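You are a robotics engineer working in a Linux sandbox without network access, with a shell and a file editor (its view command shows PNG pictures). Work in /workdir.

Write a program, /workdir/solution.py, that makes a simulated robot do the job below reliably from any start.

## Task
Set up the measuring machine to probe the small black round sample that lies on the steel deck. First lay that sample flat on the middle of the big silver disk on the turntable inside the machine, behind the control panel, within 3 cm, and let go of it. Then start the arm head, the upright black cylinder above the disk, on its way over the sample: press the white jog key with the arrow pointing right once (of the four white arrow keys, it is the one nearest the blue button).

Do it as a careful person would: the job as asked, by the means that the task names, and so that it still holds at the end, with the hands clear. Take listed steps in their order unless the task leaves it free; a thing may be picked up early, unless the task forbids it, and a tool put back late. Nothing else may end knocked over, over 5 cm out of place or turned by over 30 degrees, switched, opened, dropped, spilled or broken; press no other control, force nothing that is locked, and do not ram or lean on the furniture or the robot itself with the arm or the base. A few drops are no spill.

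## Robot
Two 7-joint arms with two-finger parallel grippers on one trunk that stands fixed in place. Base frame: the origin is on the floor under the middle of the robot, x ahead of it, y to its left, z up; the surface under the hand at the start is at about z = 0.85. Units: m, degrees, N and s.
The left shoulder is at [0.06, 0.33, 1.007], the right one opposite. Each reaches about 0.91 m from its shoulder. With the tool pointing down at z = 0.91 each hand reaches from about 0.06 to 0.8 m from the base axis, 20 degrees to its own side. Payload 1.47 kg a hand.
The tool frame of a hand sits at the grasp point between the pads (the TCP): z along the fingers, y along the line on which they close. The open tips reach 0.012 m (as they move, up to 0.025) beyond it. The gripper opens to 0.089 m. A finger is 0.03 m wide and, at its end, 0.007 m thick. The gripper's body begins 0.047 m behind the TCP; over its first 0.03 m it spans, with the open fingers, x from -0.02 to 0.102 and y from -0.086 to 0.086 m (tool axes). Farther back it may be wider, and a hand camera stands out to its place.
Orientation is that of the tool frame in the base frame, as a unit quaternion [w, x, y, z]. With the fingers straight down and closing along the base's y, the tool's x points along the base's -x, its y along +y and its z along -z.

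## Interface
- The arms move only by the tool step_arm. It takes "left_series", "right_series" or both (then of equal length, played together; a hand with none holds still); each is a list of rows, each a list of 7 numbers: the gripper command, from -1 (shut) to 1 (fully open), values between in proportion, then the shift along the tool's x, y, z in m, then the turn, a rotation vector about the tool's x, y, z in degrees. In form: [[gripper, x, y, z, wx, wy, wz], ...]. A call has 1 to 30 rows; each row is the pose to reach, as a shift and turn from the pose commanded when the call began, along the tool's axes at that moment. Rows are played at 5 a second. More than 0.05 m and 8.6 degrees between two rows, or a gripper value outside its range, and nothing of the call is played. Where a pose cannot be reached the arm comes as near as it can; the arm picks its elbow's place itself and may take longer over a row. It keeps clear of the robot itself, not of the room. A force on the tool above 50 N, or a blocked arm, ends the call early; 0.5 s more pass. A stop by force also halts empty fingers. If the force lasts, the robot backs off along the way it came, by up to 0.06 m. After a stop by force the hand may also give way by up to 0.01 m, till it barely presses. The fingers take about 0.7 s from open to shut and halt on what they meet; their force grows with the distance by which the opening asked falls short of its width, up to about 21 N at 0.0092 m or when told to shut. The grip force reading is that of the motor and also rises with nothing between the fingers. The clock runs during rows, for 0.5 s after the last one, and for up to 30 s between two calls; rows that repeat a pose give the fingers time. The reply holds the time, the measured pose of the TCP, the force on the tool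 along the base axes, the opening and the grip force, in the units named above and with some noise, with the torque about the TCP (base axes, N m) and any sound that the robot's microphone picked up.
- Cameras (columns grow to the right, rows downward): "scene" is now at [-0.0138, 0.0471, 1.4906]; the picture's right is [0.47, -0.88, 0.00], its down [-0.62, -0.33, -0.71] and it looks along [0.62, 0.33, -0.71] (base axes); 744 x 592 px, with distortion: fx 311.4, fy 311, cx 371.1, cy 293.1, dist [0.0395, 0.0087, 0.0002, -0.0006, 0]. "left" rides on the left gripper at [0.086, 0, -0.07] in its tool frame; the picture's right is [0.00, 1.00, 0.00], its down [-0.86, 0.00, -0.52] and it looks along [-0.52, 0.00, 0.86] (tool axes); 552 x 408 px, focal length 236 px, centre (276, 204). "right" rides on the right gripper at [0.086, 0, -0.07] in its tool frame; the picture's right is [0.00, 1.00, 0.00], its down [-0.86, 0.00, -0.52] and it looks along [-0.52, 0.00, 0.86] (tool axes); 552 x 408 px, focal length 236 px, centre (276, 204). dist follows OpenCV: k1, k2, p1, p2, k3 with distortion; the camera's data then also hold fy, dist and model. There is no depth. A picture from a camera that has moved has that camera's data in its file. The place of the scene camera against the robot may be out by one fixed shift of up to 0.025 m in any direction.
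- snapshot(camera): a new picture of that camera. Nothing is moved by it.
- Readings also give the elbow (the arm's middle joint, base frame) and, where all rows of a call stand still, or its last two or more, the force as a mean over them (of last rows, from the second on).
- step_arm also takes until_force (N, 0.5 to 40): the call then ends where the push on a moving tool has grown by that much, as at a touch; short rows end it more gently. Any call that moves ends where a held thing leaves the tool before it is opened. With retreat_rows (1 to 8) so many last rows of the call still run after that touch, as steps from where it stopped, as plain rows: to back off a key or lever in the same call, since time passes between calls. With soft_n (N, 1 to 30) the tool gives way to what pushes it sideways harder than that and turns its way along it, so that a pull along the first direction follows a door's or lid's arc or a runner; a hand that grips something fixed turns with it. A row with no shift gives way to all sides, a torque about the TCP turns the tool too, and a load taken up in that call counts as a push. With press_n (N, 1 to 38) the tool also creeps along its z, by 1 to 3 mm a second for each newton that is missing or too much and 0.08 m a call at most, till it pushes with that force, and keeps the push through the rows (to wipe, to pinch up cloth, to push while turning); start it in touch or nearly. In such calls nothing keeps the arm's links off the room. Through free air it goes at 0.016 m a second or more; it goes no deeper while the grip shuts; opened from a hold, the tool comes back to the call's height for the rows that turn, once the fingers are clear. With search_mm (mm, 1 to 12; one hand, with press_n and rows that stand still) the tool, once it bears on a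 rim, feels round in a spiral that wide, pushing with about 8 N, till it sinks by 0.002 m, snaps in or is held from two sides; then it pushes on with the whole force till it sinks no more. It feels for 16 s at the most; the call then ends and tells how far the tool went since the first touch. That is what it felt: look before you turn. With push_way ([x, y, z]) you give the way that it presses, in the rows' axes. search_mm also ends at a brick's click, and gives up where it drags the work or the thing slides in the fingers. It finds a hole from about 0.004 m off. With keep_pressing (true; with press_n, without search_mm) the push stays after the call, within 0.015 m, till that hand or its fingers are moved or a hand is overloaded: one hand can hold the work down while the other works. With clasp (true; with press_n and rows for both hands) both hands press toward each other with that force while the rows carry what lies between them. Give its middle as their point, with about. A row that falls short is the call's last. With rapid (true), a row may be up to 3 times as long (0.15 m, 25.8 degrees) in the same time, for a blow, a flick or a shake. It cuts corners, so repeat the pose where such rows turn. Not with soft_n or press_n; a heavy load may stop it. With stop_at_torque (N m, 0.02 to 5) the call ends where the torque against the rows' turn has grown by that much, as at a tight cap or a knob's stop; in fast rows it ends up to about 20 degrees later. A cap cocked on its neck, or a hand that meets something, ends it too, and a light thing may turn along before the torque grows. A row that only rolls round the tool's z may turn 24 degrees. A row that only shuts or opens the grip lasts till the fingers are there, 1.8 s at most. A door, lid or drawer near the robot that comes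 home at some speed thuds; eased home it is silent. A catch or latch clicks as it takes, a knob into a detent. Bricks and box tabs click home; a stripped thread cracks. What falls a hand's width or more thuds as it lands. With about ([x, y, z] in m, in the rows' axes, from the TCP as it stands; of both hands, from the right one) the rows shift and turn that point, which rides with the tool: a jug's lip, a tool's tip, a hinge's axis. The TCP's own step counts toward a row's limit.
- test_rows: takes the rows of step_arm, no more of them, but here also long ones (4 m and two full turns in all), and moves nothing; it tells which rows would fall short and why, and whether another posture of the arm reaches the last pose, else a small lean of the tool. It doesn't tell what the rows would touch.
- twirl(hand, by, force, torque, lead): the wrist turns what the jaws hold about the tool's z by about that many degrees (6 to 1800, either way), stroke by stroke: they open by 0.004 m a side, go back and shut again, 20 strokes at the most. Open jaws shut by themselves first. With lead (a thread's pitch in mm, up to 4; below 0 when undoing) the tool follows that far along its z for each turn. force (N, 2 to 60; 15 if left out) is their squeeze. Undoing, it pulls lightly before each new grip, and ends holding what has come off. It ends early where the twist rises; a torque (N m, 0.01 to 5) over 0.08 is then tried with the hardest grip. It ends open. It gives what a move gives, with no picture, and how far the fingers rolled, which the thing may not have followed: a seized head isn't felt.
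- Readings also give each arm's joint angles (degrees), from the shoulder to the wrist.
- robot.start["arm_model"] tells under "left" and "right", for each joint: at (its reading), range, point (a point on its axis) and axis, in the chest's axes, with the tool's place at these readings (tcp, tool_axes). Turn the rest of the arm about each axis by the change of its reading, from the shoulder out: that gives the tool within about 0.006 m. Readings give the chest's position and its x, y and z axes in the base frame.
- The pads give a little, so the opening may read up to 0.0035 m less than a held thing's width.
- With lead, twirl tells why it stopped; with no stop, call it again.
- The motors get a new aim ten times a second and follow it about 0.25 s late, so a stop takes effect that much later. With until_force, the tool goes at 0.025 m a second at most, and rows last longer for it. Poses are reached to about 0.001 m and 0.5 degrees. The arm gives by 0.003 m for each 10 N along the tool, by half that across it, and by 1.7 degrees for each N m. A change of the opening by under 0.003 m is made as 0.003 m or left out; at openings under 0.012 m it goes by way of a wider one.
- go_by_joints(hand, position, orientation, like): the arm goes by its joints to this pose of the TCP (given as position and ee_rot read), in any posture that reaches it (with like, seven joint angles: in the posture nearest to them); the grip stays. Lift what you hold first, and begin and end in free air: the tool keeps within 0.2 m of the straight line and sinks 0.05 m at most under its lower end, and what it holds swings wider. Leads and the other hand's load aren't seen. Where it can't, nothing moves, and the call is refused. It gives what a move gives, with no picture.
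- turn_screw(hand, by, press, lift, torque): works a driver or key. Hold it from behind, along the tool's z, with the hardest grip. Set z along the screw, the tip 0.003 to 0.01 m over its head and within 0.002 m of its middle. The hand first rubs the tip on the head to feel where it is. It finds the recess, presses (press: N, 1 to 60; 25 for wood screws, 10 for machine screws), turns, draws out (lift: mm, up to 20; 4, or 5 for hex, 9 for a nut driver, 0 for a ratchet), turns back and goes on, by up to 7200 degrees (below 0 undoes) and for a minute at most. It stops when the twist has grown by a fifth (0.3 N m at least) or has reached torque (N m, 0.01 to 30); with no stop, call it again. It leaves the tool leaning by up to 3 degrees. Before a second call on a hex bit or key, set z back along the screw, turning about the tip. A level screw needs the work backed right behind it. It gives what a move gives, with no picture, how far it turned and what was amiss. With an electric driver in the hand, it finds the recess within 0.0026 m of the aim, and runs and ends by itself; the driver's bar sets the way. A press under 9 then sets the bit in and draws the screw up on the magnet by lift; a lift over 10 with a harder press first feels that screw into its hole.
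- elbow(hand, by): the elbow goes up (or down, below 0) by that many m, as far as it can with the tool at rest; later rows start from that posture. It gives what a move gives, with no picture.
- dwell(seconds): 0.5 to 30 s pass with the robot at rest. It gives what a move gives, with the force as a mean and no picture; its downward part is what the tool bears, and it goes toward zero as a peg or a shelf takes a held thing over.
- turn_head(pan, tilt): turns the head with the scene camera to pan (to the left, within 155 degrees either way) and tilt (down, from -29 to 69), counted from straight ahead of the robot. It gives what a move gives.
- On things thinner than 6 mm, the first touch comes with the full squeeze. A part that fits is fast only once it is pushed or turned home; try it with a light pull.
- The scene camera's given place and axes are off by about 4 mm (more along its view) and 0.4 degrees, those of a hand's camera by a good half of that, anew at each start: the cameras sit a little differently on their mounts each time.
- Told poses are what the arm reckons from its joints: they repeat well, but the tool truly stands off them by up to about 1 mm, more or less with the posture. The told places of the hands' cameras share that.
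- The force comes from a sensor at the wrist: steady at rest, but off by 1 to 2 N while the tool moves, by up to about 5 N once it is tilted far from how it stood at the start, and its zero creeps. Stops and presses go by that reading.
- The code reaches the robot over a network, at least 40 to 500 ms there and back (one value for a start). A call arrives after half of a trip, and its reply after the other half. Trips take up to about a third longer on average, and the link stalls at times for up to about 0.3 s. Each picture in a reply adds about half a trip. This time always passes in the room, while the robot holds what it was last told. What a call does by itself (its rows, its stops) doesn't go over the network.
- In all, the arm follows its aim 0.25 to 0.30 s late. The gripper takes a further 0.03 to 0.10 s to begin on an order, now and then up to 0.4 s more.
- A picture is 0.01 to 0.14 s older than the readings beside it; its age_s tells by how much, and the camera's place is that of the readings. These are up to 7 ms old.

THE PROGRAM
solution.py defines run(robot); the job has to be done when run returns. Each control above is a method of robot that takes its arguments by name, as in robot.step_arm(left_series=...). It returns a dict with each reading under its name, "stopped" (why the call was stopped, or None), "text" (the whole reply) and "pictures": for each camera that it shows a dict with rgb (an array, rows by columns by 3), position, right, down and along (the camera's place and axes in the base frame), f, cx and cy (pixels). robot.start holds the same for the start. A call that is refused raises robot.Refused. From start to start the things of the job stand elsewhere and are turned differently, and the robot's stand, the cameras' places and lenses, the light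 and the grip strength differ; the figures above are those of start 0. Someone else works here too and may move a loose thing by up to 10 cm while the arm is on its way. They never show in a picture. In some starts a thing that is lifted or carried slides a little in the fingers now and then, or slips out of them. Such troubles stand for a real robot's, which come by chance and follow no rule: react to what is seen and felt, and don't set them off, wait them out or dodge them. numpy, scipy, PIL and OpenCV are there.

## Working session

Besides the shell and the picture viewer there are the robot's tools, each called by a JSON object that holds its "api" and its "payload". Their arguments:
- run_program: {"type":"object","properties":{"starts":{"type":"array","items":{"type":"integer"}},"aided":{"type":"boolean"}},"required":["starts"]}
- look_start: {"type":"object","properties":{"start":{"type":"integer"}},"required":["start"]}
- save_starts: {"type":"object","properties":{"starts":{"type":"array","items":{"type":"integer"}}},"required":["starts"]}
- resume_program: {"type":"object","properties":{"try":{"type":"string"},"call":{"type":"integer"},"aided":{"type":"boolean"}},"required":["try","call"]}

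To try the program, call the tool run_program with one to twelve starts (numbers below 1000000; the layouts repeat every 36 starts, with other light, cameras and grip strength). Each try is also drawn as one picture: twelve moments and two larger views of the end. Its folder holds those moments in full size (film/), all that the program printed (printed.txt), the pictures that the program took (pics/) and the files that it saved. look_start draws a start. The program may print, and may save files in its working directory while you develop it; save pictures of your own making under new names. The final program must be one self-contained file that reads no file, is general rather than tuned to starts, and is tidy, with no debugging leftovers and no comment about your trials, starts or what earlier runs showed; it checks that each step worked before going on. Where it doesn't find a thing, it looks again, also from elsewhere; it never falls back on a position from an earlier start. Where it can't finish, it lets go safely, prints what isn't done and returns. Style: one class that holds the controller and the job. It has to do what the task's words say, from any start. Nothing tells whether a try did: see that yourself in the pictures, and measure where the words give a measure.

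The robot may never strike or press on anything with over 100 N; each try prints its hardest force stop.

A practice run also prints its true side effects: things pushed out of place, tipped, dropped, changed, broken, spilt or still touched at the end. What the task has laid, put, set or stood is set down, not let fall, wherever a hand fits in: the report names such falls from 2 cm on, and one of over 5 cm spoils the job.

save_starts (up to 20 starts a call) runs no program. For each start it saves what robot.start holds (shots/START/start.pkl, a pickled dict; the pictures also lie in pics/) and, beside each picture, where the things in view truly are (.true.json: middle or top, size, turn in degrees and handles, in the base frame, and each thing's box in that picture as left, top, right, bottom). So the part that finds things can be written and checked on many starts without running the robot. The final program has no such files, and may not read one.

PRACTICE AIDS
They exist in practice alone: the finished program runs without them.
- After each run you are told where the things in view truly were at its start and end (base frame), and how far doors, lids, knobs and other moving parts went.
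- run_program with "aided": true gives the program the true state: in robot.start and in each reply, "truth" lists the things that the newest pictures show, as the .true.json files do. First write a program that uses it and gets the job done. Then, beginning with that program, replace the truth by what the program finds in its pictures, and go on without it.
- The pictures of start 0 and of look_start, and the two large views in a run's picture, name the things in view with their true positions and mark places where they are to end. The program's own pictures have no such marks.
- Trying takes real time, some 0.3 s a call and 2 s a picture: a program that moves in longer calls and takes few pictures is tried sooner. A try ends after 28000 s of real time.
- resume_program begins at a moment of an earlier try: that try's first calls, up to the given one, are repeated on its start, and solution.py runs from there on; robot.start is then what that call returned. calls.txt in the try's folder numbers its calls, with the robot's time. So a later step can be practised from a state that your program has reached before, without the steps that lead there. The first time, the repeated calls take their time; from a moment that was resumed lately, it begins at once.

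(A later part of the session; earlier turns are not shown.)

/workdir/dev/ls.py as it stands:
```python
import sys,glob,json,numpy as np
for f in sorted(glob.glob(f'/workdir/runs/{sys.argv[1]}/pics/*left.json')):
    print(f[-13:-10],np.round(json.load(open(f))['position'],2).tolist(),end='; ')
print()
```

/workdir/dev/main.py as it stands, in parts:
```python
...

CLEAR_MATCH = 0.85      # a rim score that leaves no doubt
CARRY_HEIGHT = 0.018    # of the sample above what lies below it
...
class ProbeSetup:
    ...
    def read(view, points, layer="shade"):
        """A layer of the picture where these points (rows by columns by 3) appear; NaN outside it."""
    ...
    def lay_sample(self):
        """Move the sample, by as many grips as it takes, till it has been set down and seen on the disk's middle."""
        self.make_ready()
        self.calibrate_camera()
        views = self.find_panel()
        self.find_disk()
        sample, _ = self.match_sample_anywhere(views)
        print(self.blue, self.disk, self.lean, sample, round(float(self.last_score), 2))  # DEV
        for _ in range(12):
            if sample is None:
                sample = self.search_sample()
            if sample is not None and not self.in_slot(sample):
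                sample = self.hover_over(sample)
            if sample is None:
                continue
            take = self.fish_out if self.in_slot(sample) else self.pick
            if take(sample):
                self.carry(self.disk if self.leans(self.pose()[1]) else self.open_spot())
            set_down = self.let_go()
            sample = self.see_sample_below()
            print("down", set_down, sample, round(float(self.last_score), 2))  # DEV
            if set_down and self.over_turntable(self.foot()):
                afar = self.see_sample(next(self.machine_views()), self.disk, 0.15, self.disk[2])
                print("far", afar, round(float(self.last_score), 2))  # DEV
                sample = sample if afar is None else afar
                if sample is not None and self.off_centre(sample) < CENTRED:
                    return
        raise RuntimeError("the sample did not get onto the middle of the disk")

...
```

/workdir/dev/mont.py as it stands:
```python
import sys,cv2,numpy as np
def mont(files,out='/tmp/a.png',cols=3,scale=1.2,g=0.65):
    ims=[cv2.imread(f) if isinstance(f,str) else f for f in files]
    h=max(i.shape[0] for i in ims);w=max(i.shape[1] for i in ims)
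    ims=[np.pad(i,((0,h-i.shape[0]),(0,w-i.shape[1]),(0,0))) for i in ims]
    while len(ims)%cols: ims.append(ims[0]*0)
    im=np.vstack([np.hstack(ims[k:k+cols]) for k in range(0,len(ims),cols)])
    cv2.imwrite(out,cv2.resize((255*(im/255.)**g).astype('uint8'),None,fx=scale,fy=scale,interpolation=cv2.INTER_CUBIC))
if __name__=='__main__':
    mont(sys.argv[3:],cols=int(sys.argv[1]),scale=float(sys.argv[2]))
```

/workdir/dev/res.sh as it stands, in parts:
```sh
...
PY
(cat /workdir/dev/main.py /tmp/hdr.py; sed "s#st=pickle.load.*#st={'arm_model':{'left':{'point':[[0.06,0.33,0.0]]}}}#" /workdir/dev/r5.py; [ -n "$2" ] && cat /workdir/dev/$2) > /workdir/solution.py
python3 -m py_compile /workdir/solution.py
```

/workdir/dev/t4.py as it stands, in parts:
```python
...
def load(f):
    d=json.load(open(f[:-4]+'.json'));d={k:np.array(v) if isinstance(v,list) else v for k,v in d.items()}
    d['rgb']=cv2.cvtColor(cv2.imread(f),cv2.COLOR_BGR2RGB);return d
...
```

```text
truly, at the start (base frame, m): graphite sample middle [0.41, 0.101, 0.857], turned 105.0 degrees; middle of the circular disk top [0.9, 0.182, 0.998], turned -90.0 degrees; jog right key middle [0.472, 0.178, 0.885], slid to -0.0 (shut 0.0, open 0.002); speed dial middle [0.487, 0.312, 0.89], turned to 60.0 degrees (shut 0.0, open 120.0); jog left key middle [0.472, 0.25, 0.885], slid to -0.0 (shut 0.0, open 0.002); jog down key middle [0.454, 0.214, 0.885], slid to -0.0 (shut 0.0, open 0.002); jog up key middle [0.493, 0.214, 0.885], slid to -0.0 (shut 0.0, open 0.002); axis dial middle [0.487, 0.408, 0.89], turned to 0.0 degrees (shut 0.0, open 120.0); home key middle [0.468, 0.115, 0.885], slid to -0.0 (shut 0.0, open 0.002); mains switch middle [0.557, 0.405, 0.89], turned to 90.0 degrees (shut 0.0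, open 90.0); zero key middle [0.468, 0.065, 0.885], slid to -0.0 (shut 0.0, open 0.002); scan key middle [0.468, -0.035, 0.885], slid to -0.0 (shut 0.0, open 0.002); measure key middle [0.468, 0.015, 0.885], slid to -0.0 (shut 0.0, open 0.002); emergency stop middle [0.547, -0.028, 0.905], slid to -0.0 (shut 0.0, open 0.006); spray bottle trigger middle [0.54, -0.353, 1.075], turned to -0.0 degrees (shut 0.0, open 20.0); front disk clamp middle [0.738, 0.189, 1.002], turned to 0.0 degrees (shut 0.0, open 90.0)
truly, at the end (base frame, m): graphite sample middle [0.902, 0.183, 1.005], turned 143.0 degrees; middle of the circular disk top [0.9, 0.182, 0.998], turned -90.0 degrees; jog right key middle [0.472, 0.178, 0.885], slid to -0.0 (shut 0.0, open 0.002); jog down key middle [0.454, 0.214, 0.885], slid to -0.0 (shut 0.0, open 0.002); jog left key middle [0.472, 0.25, 0.885], slid to -0.0 (shut 0.0, open 0.002); jog up key middle [0.493, 0.214, 0.885], slid to -0.0 (shut 0.0, open 0.002); speed dial middle [0.487, 0.312, 0.89], turned to 60.0 degrees (shut 0.0, open 120.0); home key middle [0.468, 0.115, 0.885], slid to -0.0 (shut 0.0, open 0.002); zero key middle [0.468, 0.065, 0.885], slid to -0.0 (shut 0.0, open 0.002); spray bottle trigger middle [0.54, -0.353, 1.075], turned to -0.0 degrees (shut 0.0, open 20.0); axis dial middle [0.487, 0.408, 0.89], turned to 0.0 degrees (shut 0.0, open 120.0); measure key middle [0.468, 0.015, 0.885], slid to -0.0 (shut 0.0, open 0.002); mains switch middle [0.557, 0.405, 0.89], turned to 90.0 degrees (shut 0.0, open 90.0); scan key middle [0.468, -0.035, 0.885], slid to -0.0 (shut 0.0, open 0.002); emergency stop middle [0.547, -0.028, 0.905], slid to -0.0 (shut 0.0, open 0.006); front disk clamp middle [0.738, 0.189, 1.002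], turned to 0.0 degrees (shut 0.0, open 90.0)
truly, parts that move: jog right key slides from 0 (shut) to 2 (open) mm: -0 at the start, -0 to -0 on the way, -0 at the end; speed dial turns from 0 (shut) to 120 (open) degrees: 60 at the start, 60 to 60 on the way, 60 at the end; jog left key slides from 0 (shut) to 2 (open) mm: -0 at the start, -0 to -0 on the way, -0 at the end; jog down key slides from 0 (shut) to 2 (open) mm: -0 at the start, -0 to -0 on the way, -0 at the end; jog up key slides from 0 (shut) to 2 (open) mm: -0 at the start, -0 to -0 on the way, -0 at the end; axis dial turns from 0 (shut) to 120 (open) degrees: 0 at the start, 0 to 0 on the way, 0 at the end; home key slides from 0 (shut) to 2 (open) mm: -0 at the start, -0 to -0 on the way, -0 at the end; mains switch turns from 0 (shut) to 90 (open) degrees: 90 at the start, 90 to 90 on the way, 90 at the end

start 29: the program ran to its end; ended at 104 s after 72 calls; force stops 0; side effects: none; picture: runs/022_start29/film.png
truly, at the start (base frame, m): graphite sample middle [0.407, 0.148, 0.857], turned -70.0 degrees; middle of the circular disk top [0.9, 0.232, 0.998], turned -90.0 degrees; jog right key middle [0.472, 0.228, 0.885], slid to -0.0 (shut 0.0, open 0.002); speed dial middle [0.487, 0.362, 0.89], turned to 60.0 degrees (shut 0.0, open 120.0); jog left key middle [0.472, 0.3, 0.885], slid to -0.0 (shut 0.0, open 0.002); jog down key middle [0.454, 0.264, 0.885], slid to -0.0 (shut 0.0, open 0.002); axis dial middle [0.487, 0.458, 0.89], turned to 0.0 degrees (shut 0.0, open 120.0); jog up key middle [0.493, 0.264, 0.885], slid to -0.0 (shut 0.0, open 0.002); mains switch middle [0.557, 0.455, 0.89], turned to 90.0 degrees (shut 0.0, open 90.0); home key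 middle [0.468, 0.165, 0.885], slid to -0.0 (shut 0.0, open 0.002); scan key middle [0.468, 0.015, 0.885], slid to -0.0 (shut 0.0, open 0.002); spray bottle trigger middle [0.54, -0.303, 1.075], turned to -0.0 degrees (shut 0.0, open 20.0); zero key middle [0.468, 0.115, 0.885], slid to -0.0 (shut 0.0, open 0.002); measure key middle [0.468, 0.065, 0.885], slid to -0.0 (shut 0.0, open 0.002); emergency stop middle [0.547, 0.022, 0.905], slid to -0.0 (shut 0.0, open 0.006); alumina sample middle [0.477, -0.139, 0.859], turned -90.0 degrees
truly, at the end (base frame, m): graphite sample middle [0.903, 0.229, 1.005], turned -23.0 degrees; middle of the circular disk top [0.9, 0.232, 0.998], turned -90.0 degrees; jog right key middle [0.472, 0.228, 0.885], slid to -0.0 (shut 0.0, open 0.002); jog down key middle [0.454, 0.264, 0.885], slid to -0.0 (shut 0.0, open 0.002); home key middle [0.468, 0.165, 0.885], slid to -0.0 (shut 0.0, open 0.002); jog left key middle [0.472, 0.3, 0.885], slid to -0.0 (shut 0.0, open 0.002); jog up key middle [0.493, 0.264, 0.885], slid to -0.0 (shut 0.0, open 0.002); zero key middle [0.468, 0.115, 0.885], slid to -0.0 (shut 0.0, open 0.002); speed dial middle [0.487, 0.362, 0.89], turned to 60.0 degrees (shut 0.0, open 120.0); measure key middle [0.468, 0.065, 0.885], slid to -0.0 (shut 0.0, open 0.002); spray bottle trigger middle [0.54, -0.303, 1.075], turned to -0.0 degrees (shut 0.0, open 20.0); scan key middle [0.468, 0.015, 0.885], slid to -0.0 (shut 0.0, open 0.002); emergency stop middle [0.547, 0.022, 0.905], slid to -0.0 (shut 0.0, open 0.006); axis dial middle [0.487, 0.458, 0.89], turned to 0.0 degrees (shut 0.0, open 120.0); mains switch middle [0.557, 0.455, 0.89], turned to 90.0 degrees (shut 0.0, open 90.0); front disk clamp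 middle [0.738, 0.239, 1.002], turned to 0.0 degrees (shut 0.0, open 90.0)
truly, parts that move: jog right key slides from 0 (shut) to 2 (open) mm: -0 at the start, -0 to -0 on the way, -0 at the end; speed dial turns from 0 (shut) to 120 (open) degrees: 60 at the start, 60 to 60 on the way, 60 at the end; jog left key slides from 0 (shut) to 2 (open) mm: -0 at the start, -0 to -0 on the way, -0 at the end; jog down key slides from 0 (shut) to 2 (open) mm: -0 at the start, -0 to -0 on the way, -0 at the end; axis dial turns from 0 (shut) to 120 (open) degrees: 0 at the start, 0 to 0 on the way, 0 at the end; jog up key slides from 0 (shut) to 2 (open) mm: -0 at the start, -0 to -0 on the way, -0 at the end; mains switch turns from 0 (shut) to 90 (open) degrees: 90 at the start, 90 to 90 on the way, 90 at the end; home key slides from 0 (shut) to 2 (open) mm: -0 at the start, -0 to -0 on the way, -0 at the end

start 30: the program ran to its end; ended at 175 s after 100 calls; force stops 0; side effects: none; picture: runs/022_start30/film.png
truly, at the start (base frame, m): graphite sample middle [0.391, 0.153, 0.857], turned -66.0 degrees; middle of the circular disk top [0.9, 0.232, 0.998], turned -90.0 degrees; jog right key middle [0.472, 0.228, 0.885], slid to -0.0 (shut 0.0, open 0.002); jog down key middle [0.454, 0.264, 0.885], slid to -0.0 (shut 0.0, open 0.002); jog left key middle [0.472, 0.3, 0.885], slid to -0.0 (shut 0.0, open 0.002); home key middle [0.468, 0.165, 0.885], slid to -0.0 (shut 0.0, open 0.002); jog up key middle [0.493, 0.264, 0.885], slid to -0.0 (shut 0.0, open 0.002); zero key middle [0.468, 0.115, 0.885], slid to -0.0 (shut 0.0, open 0.002); speed dial middle [0.487, 0.362, 0.89], turned to 60.0 degrees (shut 0.0, open 120.0);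 scan key middle [0.468, 0.015, 0.885], slid to -0.0 (shut 0.0, open 0.002); measure key middle [0.468, 0.065, 0.885], slid to -0.0 (shut 0.0, open 0.002); spray bottle trigger middle [0.54, -0.303, 1.075], turned to -0.0 degrees (shut 0.0, open 20.0); emergency stop middle [0.547, 0.022, 0.905], slid to -0.0 (shut 0.0, open 0.006); axis dial middle [0.487, 0.458, 0.89], turned to 0.0 degrees (shut 0.0, open 120.0); alumina sample middle [0.477, -0.139, 0.859], turned -90.0 degrees; steel sample middle [0.539, -0.108, 0.858], turned -90.0 degrees
truly, at the end (base frame, m): graphite sample middle [0.903, 0.231, 1.005], turned -39.0 degrees; middle of the circular disk top [0.9, 0.232, 0.998], turned -90.0 degrees; jog right key middle [0.472, 0.228, 0.885], slid to -0.0 (shut 0.0, open 0.002); jog down key middle [0.454, 0.264, 0.885], slid to -0.0 (shut 0.0, open 0.002); home key middle [0.468, 0.165, 0.885], slid to -0.0 (shut 0.0, open 0.002); jog left key middle [0.472, 0.3, 0.885], slid to -0.0 (shut 0.0, open 0.002); jog up key middle [0.493, 0.264, 0.885], slid to -0.0 (shut 0.0, open 0.002); zero key middle [0.468, 0.115, 0.885], slid to -0.0 (shut 0.0, open 0.002); speed dial middle [0.487, 0.362, 0.89], turned to 60.0 degrees (shut 0.0, open 120.0); measure key middle [0.468, 0.065, 0.885], slid to -0.0 (shut 0.0, open 0.002); spray bottle trigger middle [0.54, -0.303, 1.075], turned to -0.0 degrees (shut 0.0, open 20.0); scan key middle [0.468, 0.015, 0.885], slid to -0.0 (shut 0.0, open 0.002); emergency stop middle [0.547, 0.022, 0.905], slid to -0.0 (shut 0.0, open 0.006); axis dial middle [0.487, 0.458, 0.89], turned to 0.0 degrees (shut 0.0, open 120.0); mains switch middle [0.557, 0.455, 0.89], turned to 90.0 degrees (shut 0.0, open 90.0); front disk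 clamp middle [0.738, 0.239, 1.002], turned to 0.0 degrees (shut 0.0, open 90.0)
truly, parts that move: jog right key slides from 0 (shut) to 2 (open) mm: -0 at the start, -0 to -0 on the way, -0 at the end; jog down key slides from 0 (shut) to 2 (open) mm: -0 at the start, -0 to -0 on the way, -0 at the end; jog left key slides from 0 (shut) to 2 (open) mm: -0 at the start, -0 to -0 on the way, -0 at the end; home key slides from 0 (shut) to 2 (open) mm: -0 at the start, -0 to -0 on the way, -0 at the end; jog up key slides from 0 (shut) to 2 (open) mm: -0 at the start, -0 to -0 on the way, -0 at the end; zero key slides from 0 (shut) to 2 (open) mm: -0 at the start, -0 to -0 on the way, -0 at the end; speed dial turns from 0 (shut) to 120 (open) degrees: 60 at the start, 60 to 60 on the way, 60 at the end; scan key slides from 0 (shut) to 2 (open) mm: -0 at the start, -0 to -0 on the way, -0 at the end

start 31: the program ran to its end; ended at 144 s after 112 calls; force stops 0; side effects: none; picture: runs/022_start31/film.png
truly, at the start (base frame, m): graphite sample middle [0.363, 0.153, 0.857], turned 148.0 degrees; middle of the circular disk top [0.9, 0.232, 0.998], turned -90.0 degrees; jog right key middle [0.472, 0.228, 0.885], slid to -0.0 (shut 0.0, open 0.002); scan key middle [0.468, 0.015, 0.885], slid to -0.0 (shut 0.0, open 0.002); jog down key middle [0.454, 0.264, 0.885], slid to -0.0 (shut 0.0, open 0.002); jog left key middle [0.472, 0.3, 0.885], slid to -0.0 (shut 0.0, open 0.002); measure key middle [0.468, 0.065, 0.885], slid to -0.0 (shut 0.0, open 0.002); emergency stop middle [0.547, 0.022, 0.905], slid to -0.0 (shut 0.0, open 0.006); speed dial middle [0.487, 0.362, 0.89], turned to 60.0 degrees (shut 0.0, open 120.0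); jog up key middle [0.493, 0.264, 0.885], slid to -0.0 (shut 0.0, open 0.002); zero key middle [0.468, 0.115, 0.885], slid to -0.0 (shut 0.0, open 0.002); home key middle [0.468, 0.165, 0.885], slid to -0.0 (shut 0.0, open 0.002); axis dial middle [0.487, 0.458, 0.89], turned to 0.0 degrees (shut 0.0, open 120.0); spray bottle trigger middle [0.54, -0.303, 1.075], turned to -0.0 degrees (shut 0.0, open 20.0); alumina sample middle [0.477, -0.139, 0.859], turned -90.0 degrees; steel sample middle [0.539, -0.108, 0.858], turned -90.0 degrees
truly, at the end (base frame, m): graphite sample middle [0.902, 0.228, 1.005], turned -169.0 degrees; middle of the circular disk top [0.9, 0.232, 0.998], turned -90.0 degrees; jog right key middle [0.472, 0.228, 0.885], slid to -0.0 (shut 0.0, open 0.002); jog down key middle [0.454, 0.264, 0.885], slid to -0.0 (shut 0.0, open 0.002); home key middle [0.468, 0.165, 0.885], slid to -0.0 (shut 0.0, open 0.002); jog left key middle [0.472, 0.3, 0.885], slid to -0.0 (shut 0.0, open 0.002); jog up key middle [0.493, 0.264, 0.885], slid to -0.0 (shut 0.0, open 0.002); zero key middle [0.468, 0.115, 0.885], slid to -0.0 (shut 0.0, open 0.002); speed dial middle [0.487, 0.362, 0.89], turned to 60.0 degrees (shut 0.0, open 120.0); measure key middle [0.468, 0.065, 0.885], slid to -0.0 (shut 0.0, open 0.002); spray bottle trigger middle [0.54, -0.303, 1.075], turned to -0.0 degrees (shut 0.0, open 20.0); scan key middle [0.468, 0.015, 0.885], slid to -0.0 (shut 0.0, open 0.002); emergency stop middle [0.547, 0.022, 0.905], slid to -0.0 (shut 0.0, open 0.006); axis dial middle [0.487, 0.458, 0.89], turned to 0.0 degrees (shut 0.0, open 120.0); mains switch middle [0.557, 0.455, 0.89], turned to 90.0 degrees (shut 0.0, open 90.0); front disk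 clamp middle [0.738, 0.239, 1.002], turned to 0.0 degrees (shut 0.0, open 90.0)
truly, parts that move: jog right key slides from 0 (shut) to 2 (open) mm: -0 at the start, -0 to -0 on the way, -0 at the end; scan key slides from 0 (shut) to 2 (open) mm: -0 at the start, -0 to -0 on the way, -0 at the end; jog down key slides from 0 (shut) to 2 (open) mm: -0 at the start, -0 to -0 on the way, -0 at the end; jog left key slides from 0 (shut) to 2 (open) mm: -0 at the start, -0 to -0 on the way, -0 at the end; measure key slides from 0 (shut) to 2 (open) mm: -0 at the start, -0 to -0 on the way, -0 at the end; emergency stop slides from 0 (shut) to 6 (open) mm: -0 at the start, -0 to -0 on the way, -0 at the end; speed dial turns from 0 (shut) to 120 (open) degrees: 60 at the start, 60 to 60 on the way, 60 at the end; jog up key slides from 0 (shut) to 2 (open) mm: -0 at the start, -0 to -0 on the way, -0 at the end

start 32: the program ran to its end; ended at 84 s after 54 calls; force stops 0; side effects: none; picture: runs/022_start32/film.png
truly, at the start (base frame, m): graphite sample middle [0.325, 0.158, 0.857], turned 41.0 degrees; middle of the circular disk top [0.9, 0.232, 0.998], turned -90.0 degrees; jog right key middle [0.472, 0.228, 0.885], slid to -0.0 (shut 0.0, open 0.002); axis dial middle [0.487, 0.458, 0.89], turned to 0.0 degrees (shut 0.0, open 120.0); speed dial middle [0.487, 0.362, 0.89], turned to 60.0 degrees (shut 0.0, open 120.0); mains switch middle [0.557, 0.455, 0.89], turned to 90.0 degrees (shut 0.0, open 90.0); jog left key middle [0.472, 0.3, 0.885], slid to -0.0 (shut 0.0, open 0.002); scan key middle [0.468, 0.015, 0.885], slid to -0.0 (shut 0.0, open 0.002); jog down key middle [0.454, 0.264, 0.885], slid to -0.0 (shut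 0.0, open 0.002); measure key middle [0.468, 0.065, 0.885], slid to -0.0 (shut 0.0, open 0.002); jog up key middle [0.493, 0.264, 0.885], slid to -0.0 (shut 0.0, open 0.002); spray bottle trigger middle [0.54, -0.303, 1.075], turned to -0.0 degrees (shut 0.0, open 20.0); zero key middle [0.468, 0.115, 0.885], slid to -0.0 (shut 0.0, open 0.002); emergency stop middle [0.547, 0.022, 0.905], slid to -0.0 (shut 0.0, open 0.006); home key middle [0.468, 0.165, 0.885], slid to -0.0 (shut 0.0, open 0.002); microfibre cloth middle [0.514, 0.672, 0.853], its own corners [[0.449, 0.742, 0.853], [0.446, 0.612, 0.855], [0.575, 0.604, 0.853], [0.578, 0.734, 0.853]], 100% lying open
truly, at the end (base frame, m): graphite sample middle [0.902, 0.23, 1.005], turned 85.0 degrees; middle of the circular disk top [0.9, 0.232, 0.998], turned -90.0 degrees; jog right key middle [0.472, 0.228, 0.885], slid to -0.0 (shut 0.0, open 0.002); jog down key middle [0.454, 0.264, 0.885], slid to -0.0 (shut 0.0, open 0.002); home key middle [0.468, 0.165, 0.885], slid to -0.0 (shut 0.0, open 0.002); jog left key middle [0.472, 0.3, 0.885], slid to -0.0 (shut 0.0, open 0.002); jog up key middle [0.493, 0.264, 0.885], slid to -0.0 (shut 0.0, open 0.002); zero key middle [0.468, 0.115, 0.885], slid to -0.0 (shut 0.0, open 0.002); speed dial middle [0.487, 0.362, 0.89], turned to 60.0 degrees (shut 0.0, open 120.0); measure key middle [0.468, 0.065, 0.885], slid to -0.0 (shut 0.0, open 0.002); spray bottle trigger middle [0.54, -0.303, 1.075], turned to -0.0 degrees (shut 0.0, open 20.0); scan key middle [0.468, 0.015, 0.885], slid to -0.0 (shut 0.0, open 0.002); emergency stop middle [0.547, 0.022, 0.905], slid to -0.0 (shut 0.0, open 0.006); axis dial middle [0.487, 0.458, 0.89], turned to 0.0 degrees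 (shut 0.0, open 120.0); mains switch middle [0.557, 0.455, 0.89], turned to 90.0 degrees (shut 0.0, open 90.0); front disk clamp middle [0.738, 0.239, 1.002], turned to 0.0 degrees (shut 0.0, open 90.0)
truly, parts that move: jog right key slides from 0 (shut) to 2 (open) mm: -0 at the start, -0 to -0 on the way, -0 at the end; axis dial turns from 0 (shut) to 120 (open) degrees: 0 at the start, 0 to 0 on the way, 0 at the end; speed dial turns from 0 (shut) to 120 (open) degrees: 60 at the start, 60 to 60 on the way, 60 at the end; mains switch turns from 0 (shut) to 90 (open) degrees: 90 at the start, 90 to 90 on the way, 90 at the end; jog left key slides from 0 (shut) to 2 (open) mm: -0 at the start, -0 to -0 on the way, -0 at the end; scan key slides from 0 (shut) to 2 (open) mm: -0 at the start, -0 to -0 on the way, -0 at the end; jog down key slides from 0 (shut) to 2 (open) mm: -0 at the start, -0 to -0 on the way, -0 at the end; measure key slides from 0 (shut) to 2 (open) mm: -0 at the start, -0 to -0 on the way, -0 at the end

start 33: the program ran to its end; ended at 83 s after 54 calls; force stops 0; side effects: none; picture: runs/022_start33/film.png
truly, at the start (base frame, m): graphite sample middle [0.41, 0.136, 0.857], turned -63.0 degrees; middle of the circular disk top [0.9, 0.232, 0.998], turned -90.0 degrees; jog right key middle [0.472, 0.228, 0.885], slid to -0.0 (shut 0.0, open 0.002); axis dial middle [0.487, 0.458, 0.89], turned to 0.0 degrees (shut 0.0, open 120.0); speed dial middle [0.487, 0.362, 0.89], turned to 60.0 degrees (shut 0.0, open 120.0); jog left key middle [0.472, 0.3, 0.885], slid to -0.0 (shut 0.0, open 0.002); mains switch middle [0.557, 0.455, 0.89], turned to 90.0 degrees (shut 0.0, open 90.0); jog down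 key middle [0.454, 0.264, 0.885], slid to -0.0 (shut 0.0, open 0.002); jog up key middle [0.493, 0.264, 0.885], slid to -0.0 (shut 0.0, open 0.002); scan key middle [0.468, 0.015, 0.885], slid to -0.0 (shut 0.0, open 0.002); measure key middle [0.468, 0.065, 0.885], slid to -0.0 (shut 0.0, open 0.002); zero key middle [0.468, 0.115, 0.885], slid to -0.0 (shut 0.0, open 0.002); home key middle [0.468, 0.165, 0.885], slid to -0.0 (shut 0.0, open 0.002); emergency stop middle [0.547, 0.022, 0.905], slid to -0.0 (shut 0.0, open 0.006); spray bottle trigger middle [0.54, -0.303, 1.075], turned to -0.0 degrees (shut 0.0, open 20.0); microfibre cloth middle [0.514, 0.672, 0.853], its own corners [[0.449, 0.742, 0.853], [0.446, 0.612, 0.855], [0.575, 0.604, 0.853], [0.578, 0.734, 0.853]], 100% lying open
truly, at the end (base frame, m): graphite sample middle [0.9, 0.233, 1.005], turned -20.0 degrees; middle of the circular disk top [0.9, 0.232, 0.998], turned -90.0 degrees; jog right key middle [0.472, 0.228, 0.885], slid to -0.0 (shut 0.0, open 0.002); jog down key middle [0.454, 0.264, 0.885], slid to -0.0 (shut 0.0, open 0.002); home key middle [0.468, 0.165, 0.885], slid to -0.0 (shut 0.0, open 0.002); jog left key middle [0.472, 0.3, 0.885], slid to -0.0 (shut 0.0, open 0.002); jog up key middle [0.493, 0.264, 0.885], slid to -0.0 (shut 0.0, open 0.002); zero key middle [0.468, 0.115, 0.885], slid to -0.0 (shut 0.0, open 0.002); speed dial middle [0.487, 0.362, 0.89], turned to 60.0 degrees (shut 0.0, open 120.0); measure key middle [0.468, 0.065, 0.885], slid to -0.0 (shut 0.0, open 0.002); spray bottle trigger middle [0.54, -0.303, 1.075], turned to -0.0 degrees (shut 0.0, open 20.0); scan key middle [0.468, 0.015, 0.885], slid to -0.0 (shut 0.0, open 0.002); emergency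 stop middle [0.547, 0.022, 0.905], slid to -0.0 (shut 0.0, open 0.006); axis dial middle [0.487, 0.458, 0.89], turned to 0.0 degrees (shut 0.0, open 120.0); mains switch middle [0.557, 0.455, 0.89], turned to 90.0 degrees (shut 0.0, open 90.0); front disk clamp middle [0.738, 0.239, 1.002], turned to 0.0 degrees (shut 0.0, open 90.0)
truly, parts that move: jog right key slides from 0 (shut) to 2 (open) mm: -0 at the start, -0 to -0 on the way, -0 at the end; axis dial turns from 0 (shut) to 120 (open) degrees: 0 at the start, 0 to 0 on the way, 0 at the end; speed dial turns from 0 (shut) to 120 (open) degrees: 60 at the start, 60 to 60 on the way, 60 at the end; jog left key slides from 0 (shut) to 2 (open) mm: -0 at the start, -0 to -0 on the way, -0 at the end; mains switch turns from 0 (shut) to 90 (open) degrees: 90 at the start, 90 to 90 on the way, 90 at the end; jog down key slides from 0 (shut) to 2 (open) mm: -0 at the start, -0 to -0 on the way, -0 at the end; jog up key slides from 0 (shut) to 2 (open) mm: -0 at the start, -0 to -0 on the way, -0 at the end; scan key slides from 0 (shut) to 2 (open) mm: -0 at the start, -0 to -0 on the way, -0 at the end

start 34: the program ran to its end; ended at 84 s after 54 calls; force stops 0; side effects: none; picture: runs/022_start34/film.png
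truly, at the start (base frame, m): graphite sample middle [0.411, 0.143, 0.857], turned 45.0 degrees; middle of the circular disk top [0.9, 0.232, 0.998], turned -90.0 degrees; jog right key middle [0.472, 0.228, 0.885], slid to -0.0 (shut 0.0, open 0.002); scan key middle [0.468, 0.015, 0.885], slid to -0.0 (shut 0.0, open 0.002); spray bottle trigger middle [0.54, -0.303, 1.075], turned to -0.0 degrees (shut 0.0, open 20.0); emergency stop middle [0.547, 0.022, 0.905], slid to -0.0 (shut 0.0, open 0.006); measure key middle [0.468, 0.065, 0.885], slid to -0.0 (shut 0.0, open 0.002); jog down key middle [0.454, 0.264, 0.885], slid to -0.0 (shut 0.0, open 0.002); jog left key middle [0.472, 0.3, 0.885], slid to -0.0 (shut 0.0, open 0.002); zero key middle [0.468, 0.115, 0.885], slid to -0.0 (shut 0.0, open 0.002); speed dial middle [0.487, 0.362, 0.89], turned to 60.0 degrees (shut 0.0, open 120.0); jog up key middle [0.493, 0.264, 0.885], slid to -0.0 (shut 0.0, open 0.002); alumina sample middle [0.477, -0.139, 0.859], turned -90.0 degrees; home key middle [0.468, 0.165, 0.885], slid to -0.0 (shut 0.0, open 0.002); steel sample middle [0.539, -0.108, 0.858], turned -90.0 degrees; sample tray middle [0.508, -0.17, 0.854], turned -90.0 degrees
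truly, at the end (base frame, m): graphite sample middle [0.9, 0.234, 1.005], turned 88.0 degrees; middle of the circular disk top [0.9, 0.232, 0.998], turned -90.0 degrees; jog right key middle [0.472, 0.228, 0.885], slid to -0.0 (shut 0.0, open 0.002); jog down key middle [0.454, 0.264, 0.885], slid to -0.0 (shut 0.0, open 0.002); home key middle [0.468, 0.165, 0.885], slid to -0.0 (shut 0.0, open 0.002); jog left key middle [0.472, 0.3, 0.885], slid to -0.0 (shut 0.0, open 0.002); jog up key middle [0.493, 0.264, 0.885], slid to -0.0 (shut 0.0, open 0.002); zero key middle [0.468, 0.115, 0.885], slid to -0.0 (shut 0.0, open 0.002); speed dial middle [0.487, 0.362, 0.89], turned to 60.0 degrees (shut 0.0, open 120.0); measure key middle [0.468, 0.065, 0.885], slid to -0.0 (shut 0.0, open 0.002); spray bottle trigger middle [0.54, -0.303, 1.075], turned to -0.0 degrees (shut 0.0, open 20.0); scan key middle [0.468, 0.015, 0.885], slid to -0.0 (shut 0.0, open 0.002); emergency stop middle [0.547, 0.022, 0.905], slid to -0.0 (shut 0.0, open 0.006); axis dial middle [0.487, 0.458, 0.89], turned to 0.0 degrees (shut 0.0, open 120.0); mains switch middle [0.557, 0.455, 0.89], turned to 90.0 degrees (shut 0.0, open 90.0); front disk clamp middle [0.738, 0.239, 1.002], turned to 0.0 degrees (shut 0.0, open 90.0)
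truly, parts that move: jog right key slides from 0 (shut) to 2 (open) mm: -0 at the start, -0 to -0 on the way, -0 at the end; scan key slides from 0 (shut) to 2 (open) mm: -0 at the start, -0 to -0 on the way, -0 at the end; spray bottle trigger turns from 0 (shut) to 20 (open) degrees: -0 at the start, -0 to -0 on the way, -0 at the end; emergency stop slides from 0 (shut) to 6 (open) mm: -0 at the start, -0 to -0 on the way, -0 at the end; measure key slides from 0 (shut) to 2 (open) mm: -0 at the start, -0 to -0 on the way, -0 at the end; jog down key slides from 0 (shut) to 2 (open) mm: -0 at the start, -0 to -0 on the way, -0 at the end; jog left key slides from 0 (shut) to 2 (open) mm: -0 at the start, -0 to -0 on the way, -0 at the end; zero key slides from 0 (shut) to 2 (open) mm: -0 at the start, -0 to -0 on the way, -0 at the end

start 35: the program ran to its end; ended at 109 s after 67 calls; force stops 0; side effects: none; picture: runs/022_start35/film.png
truly, at the start (base frame, m): graphite sample middle [0.341, 0.117, 0.857], turned -125.0 degrees; middle of the circular disk top [0.9, 0.182, 0.998], turned -90.0 degrees; jog right key middle [0.472, 0.178, 0.885], slid to -0.0 (shut 0.0, open 0.002); scan key middle [0.468, -0.035, 0.885], slid to -0.0 (shut 0.0, open 0.002); jog down key middle [0.454, 0.214, 0.885], slid to -0.0 (shut 0.0, open 0.002); measure key middle [0.468, 0.015, 0.885], slid to -0.0 (shut 0.0, open 0.002); jog left key middle [0.472, 0.25, 0.885], slid to -0.0 (shut 0.0, open 0.002); zero key middle [0.468, 0.065, 0.885], slid to -0.0 (shut 0.0, open 0.002); speed dial middle [0.487, 0.312, 0.89], turned to 60.0 degrees (shut 0.0, open 120.0); jog up key middle [0.493, 0.214, 0.885], slid to -0.0 (shut 0.0, open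 0.002); emergency stop middle [0.547, -0.028, 0.905], slid to -0.0 (shut 0.0, open 0.006); home key middle [0.468, 0.115, 0.885], slid to -0.0 (shut 0.0, open 0.002); axis dial middle [0.487, 0.408, 0.89], turned to 0.0 degrees (shut 0.0, open 120.0); alumina sample middle [0.477, -0.189, 0.859], turned -90.0 degrees; steel sample middle [0.539, -0.158, 0.858], turned -90.0 degrees; spray bottle trigger middle [0.54, -0.353, 1.075], turned to -0.0 degrees (shut 0.0, open 20.0)
truly, at the end (base frame, m): graphite sample middle [0.907, 0.181, 1.005], turned -86.0 degrees; middle of the circular disk top [0.9, 0.182, 0.998], turned -90.0 degrees; jog right key middle [0.472, 0.178, 0.885], slid to -0.0 (shut 0.0, open 0.002); jog down key middle [0.454, 0.214, 0.885], slid to -0.0 (shut 0.0, open 0.002); jog left key middle [0.472, 0.25, 0.885], slid to -0.0 (shut 0.0, open 0.002); jog up key middle [0.493, 0.214, 0.885], slid to -0.0 (shut 0.0, open 0.002); speed dial middle [0.487, 0.312, 0.89], turned to 60.0 degrees (shut 0.0, open 120.0); home key middle [0.468, 0.115, 0.885], slid to -0.0 (shut 0.0, open 0.002); zero key middle [0.468, 0.065, 0.885], slid to -0.0 (shut 0.0, open 0.002); spray bottle trigger middle [0.54, -0.353, 1.075], turned to -0.0 degrees (shut 0.0, open 20.0); axis dial middle [0.487, 0.408, 0.89], turned to 0.0 degrees (shut 0.0, open 120.0); measure key middle [0.468, 0.015, 0.885], slid to -0.0 (shut 0.0, open 0.002); mains switch middle [0.557, 0.405, 0.89], turned to 90.0 degrees (shut 0.0, open 90.0); scan key middle [0.468, -0.035, 0.885], slid to -0.0 (shut 0.0, open 0.002); emergency stop middle [0.547, -0.028, 0.905], slid to -0.0 (shut 0.0, open 0.006); front disk clamp middle [0.738, 0.189, 1.002], turned to 0.0 degrees (shut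 0.0, open 90.0)
truly, parts that move: jog right key slides from 0 (shut) to 2 (open) mm: -0 at the start, -0 to -0 on the way, -0 at the end; scan key slides from 0 (shut) to 2 (open) mm: -0 at the start, -0 to -0 on the way, -0 at the end; jog down key slides from 0 (shut) to 2 (open) mm: -0 at the start, -0 to -0 on the way, -0 at the end; measure key slides from 0 (shut) to 2 (open) mm: -0 at the start, -0 to -0 on the way, -0 at the end; jog left key slides from 0 (shut) to 2 (open) mm: -0 at the start, -0 to -0 on the way, -0 at the end; zero key slides from 0 (shut) to 2 (open) mm: -0 at the start, -0 to -0 on the way, -0 at the end; speed dial turns from 0 (shut) to 120 (open) degrees: 60 at the start, 60 to 60 on the way, 60 at the end; jog up key slides from 0 (shut) to 2 (open) mm: -0 at the start, -0 to -0 on the way, -0 at the end
```

```bash
cd /workdir; cat > dev/disp.py <<'EOF'
import sys,glob,cv2,numpy as np,json
tiles=[]
for d in sorted(glob.glob(f'/workdir/runs/{sys.argv[1]}_start*'),key=lambda s:int(s.split('start')[-1])):
    fs=sorted(glob.glob(d+'/pics/*left.png'))
    P=[np.array(json.load(open(f[:-4]+'.json'))['position']) for f in fs]
    n=sum(np.linalg.norm(p-P[-1])<0.01 for p in P)
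    t=np.hstack([cv2.imread(f)[15:120,60:540] for f in fs[-2:]]);t=cv2.resize(t,None,fx=.6,fy=.6)
    cv2.putText(t,d.split('start')[-1]+f' n{n}',(2,58),0,.5,(0,255,255),1);tiles.append(t)
    print(d.split('/')[-1],'printed:',repr(open(d+'/printed.txt').read()[-150:]))
if len(tiles)%2: tiles.append(0*tiles[0])
cv2.imwrite('/tmp/a.png',np.vstack([np.hstack(tiles[i:i+2]) for i in range(0,len(tiles),2)]))
EOF
python3 dev/disp.py 022; for s in 27 29 30 31 35; do echo $s; python3 dev/ls.py 022_start$s; done; ls runs/022_start30/pics | head -5; cat runs/022_start30/pics/005_left.json
```

```text
022_start25 printed: ''
022_start26 printed: ''
022_start27 printed: ''
022_start28 printed: ''
022_start29 printed: ''
022_start30 printed: ''
022_start31 printed: ''
022_start32 printed: ''
022_start33 printed: ''
022_start34 printed: ''
022_start35 printed: ''
27
000 [0.25, 0.32, 1.22]; 005 [0.42, 0.22, 1.21]; 007 [0.42, 0.22, 1.21]; 009 [0.42, 0.08, 1.21]; 012 [0.65, 0.21, 1.28]; 014 [0.55, 0.1, 1.31]; 020 [0.43, 0.13, 1.0]; 022 [0.45, 0.15, 1.0]; 025 [0.45, 0.17, 1.02]; 038 [0.44, -0.03, 0.98]; 040 [0.36, -0.03, 1.04]; 044 [0.36, -0.03, 0.99]; 055 [0.91, 0.18, 1.17]; 057 [0.65, 0.21, 1.28]; 061 [0.5, 0.19, 1.08]; 068 [0.5, 0.19, 1.08]; 
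29
000 [0.25, 0.37, 1.23]; 005 [0.43, 0.22, 1.21]; 007 [0.43, 0.22, 1.21]; 009 [0.43, 0.08, 1.21]; 012 [0.66, 0.26, 1.28]; 014 [0.56, 0.15, 1.31]; 020 [0.45, 0.15, 1.02]; 029 [0.49, 0.15, 0.98]; 034 [0.43, 0.04, 1.2]; 036 [0.43, 0.17, 1.2]; 041 [0.42, 0.22, 1.0]; 054 [0.44, -0.02, 0.98]; 057 [0.36, -0.03, 1.04]; 061 [0.36, -0.03, 0.99]; 071 [0.91, 0.23, 1.17]; 073 [0.66, 0.26, 1.28]; 077 [0.5, 0.25, 1.08]; 084 [0.5, 0.25, 1.08]; 
30
000 [0.22, 0.24, 1.27]; 005 [0.43, 0.22, 1.21]; 007 [0.43, 0.22, 1.21]; 010 [0.43, 0.08, 1.21]; 012 [0.66, 0.26, 1.28]; 015 [0.56, 0.15, 1.31]; 021 [0.45, 0.16, 1.01]; 030 [0.48, 0.15, 0.98]; 035 [0.45, 0.23, 1.0]; 047 [0.45, 0.12, 1.0]; 052 [0.45, 0.16, 1.0]; 062 [0.45, 0.16, 1.0]; 064 [0.45, 0.16, 1.0]; 076 [0.45, 0.0, 1.0]; 081 [0.45, 0.06, 1.0]; 093 [0.44, -0.02, 0.98]; 095 [0.36, -0.03, 1.04]; 099 [0.36, -0.03, 0.99]; 109 [0.91, 0.23, 1.17]; 111 [0.66, 0.26, 1.28]; 115 [0.5, 0.25, 1.08]; 122 [0.5, 0.25, 1.08]; 
31
000 [0.27, 0.3, 1.23]; 005 [0.42, 0.22, 1.21]; 007 [0.43, 0.22, 1.21]; 009 [0.42, 0.08, 1.21]; 012 [0.66, 0.26, 1.28]; 014 [0.56, 0.15, 1.31]; 020 [0.45, 0.15, 0.99]; 022 [0.44, 0.17, 1.0]; 027 [0.43, 0.04, 1.2]; 029 [0.43, 0.17, 1.2]; 034 [0.4, 0.23, 1.0]; 045 [0.42, 0.13, 1.0]; 049 [0.4, 0.22, 1.0]; 059 [0.4, 0.22, 1.0]; 061 [0.4, 0.22, 1.0]; 071 [0.4, 0.22, 1.0]; 073 [0.4, 0.22, 1.0]; 084 [0.42, 0.1, 1.0]; 089 [0.42, 0.14, 1.0]; 101 [0.44, -0.02, 0.98]; 103 [0.36, -0.03, 1.04]; 107 [0.36, -0.03, 0.99]; 117 [0.91, 0.23, 1.17]; 120 [0.66, 0.26, 1.28]; 123 [0.5, 0.25, 1.08]; 130 [0.5, 0.25, 1.08]; 
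35
000 [0.22, 0.24, 1.24]; 005 [0.43, 0.22, 1.21]; 007 [0.42, 0.22, 1.21]; 009 [0.42, 0.08, 1.21]; 012 [0.66, 0.21, 1.28]; 014 [0.56, 0.1, 1.31]; 020 [0.43, 0.12, 1.0]; 029 [0.43, 0.12, 0.98]; 034 [0.44, 0.19, 1.0]; 048 [0.44, -0.02, 0.98]; 051 [0.36, -0.03, 1.04]; 055 [0.36, -0.03, 0.99]; 066 [0.91, 0.18, 1.18]; 068 [0.66, 0.21, 1.28]; 072 [0.5, 0.2, 1.08]; 080 [0.5, 0.2, 1.08]; 
000_left.json
000_left.png
000_right.json
000_right.png
000_scene.json
{"position": [0.4252, 0.2196, 1.2083], "right": [-0.0061, -1.0, -0.0025], "down": [-0.9611, 0.0051, 0.2761], "along": [-0.2761, 0.004, -0.9611], "f": 235.8, "cx": 276.0, "cy": 204.0, "age_s": 0.044}
```

View /tmp/a.png

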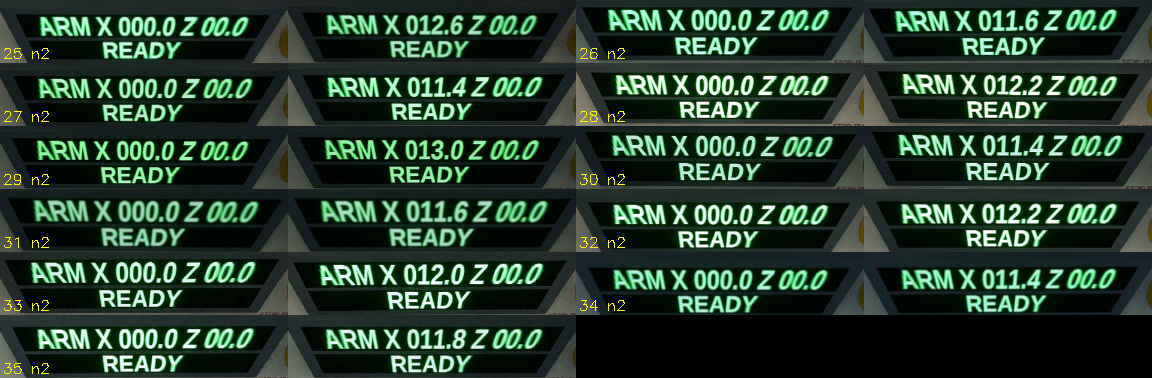

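```bash
cd /workdir; R=runs/022_start; python3 dev/mont.py 6 0.45 ${R}29/pics/{020,029,041}_left.png ${R}35/pics/{020,029,034}_left.png ${R}30/pics/{021,030,035,047,062,076}_left.png ${R}31/pics/{020,022,045,059,071,084}_left.png
```

```text
(no output)
```

View /tmp/a.png

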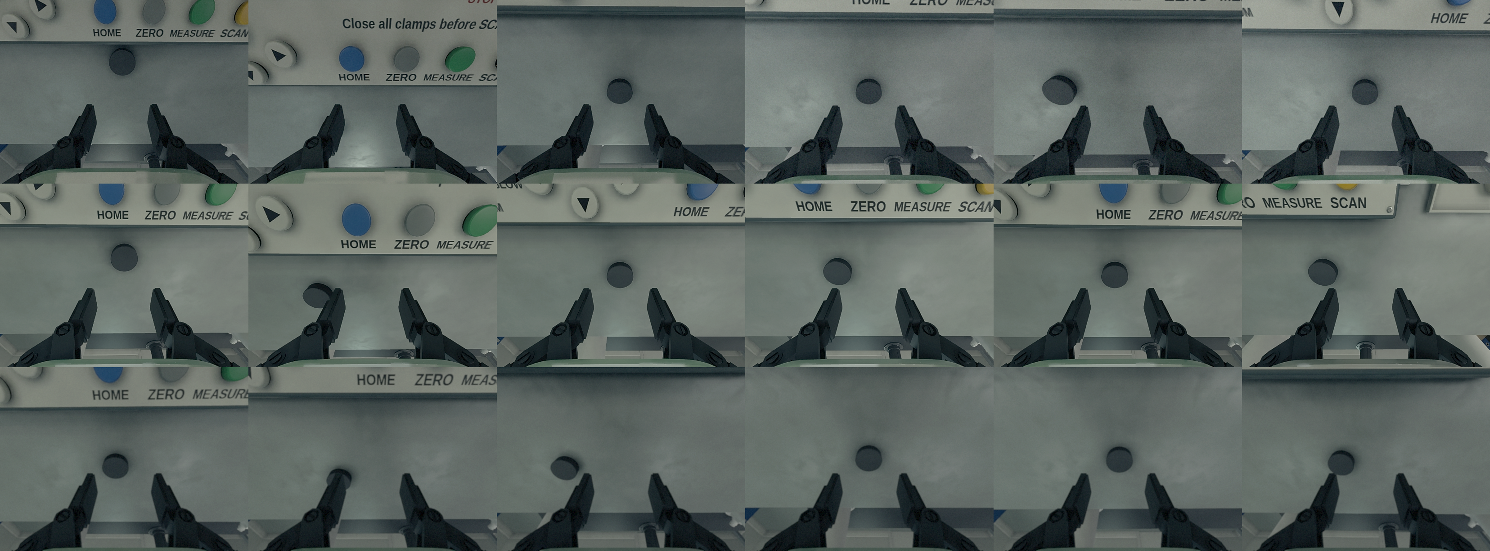

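```bash
cd /workdir; python3 - <<'EOF'
p='/workdir/dev/main.py'
s=open(p).read()
def rep(a,b):
    global s
    assert s.count(a)==1,(a,s.count(a))
    s=s.replace(a,b)
rep('        for _ in range(12):\n','        for _ in range(MOST_GRIPS):\n')
rep('CLEAR_MATCH = 0.85 ','MOST_GRIPS = 30\nCLEAR_MATCH = 0.85 ')
open(p,'w').write(s)
EOF
grep -v '# DEV' dev/main.py > solution.py; python3 -m py_compile solution.py; awk 'length>120{print FILENAME": "FNR": "length}' solution.py; diff dev/final_1.py solution.py; cp solution.py dev/final_2.py
```

```text
58a59
> MOST_GRIPS = 30
687c688
<         for _ in range(12):
---
>         for _ in range(MOST_GRIPS):
```

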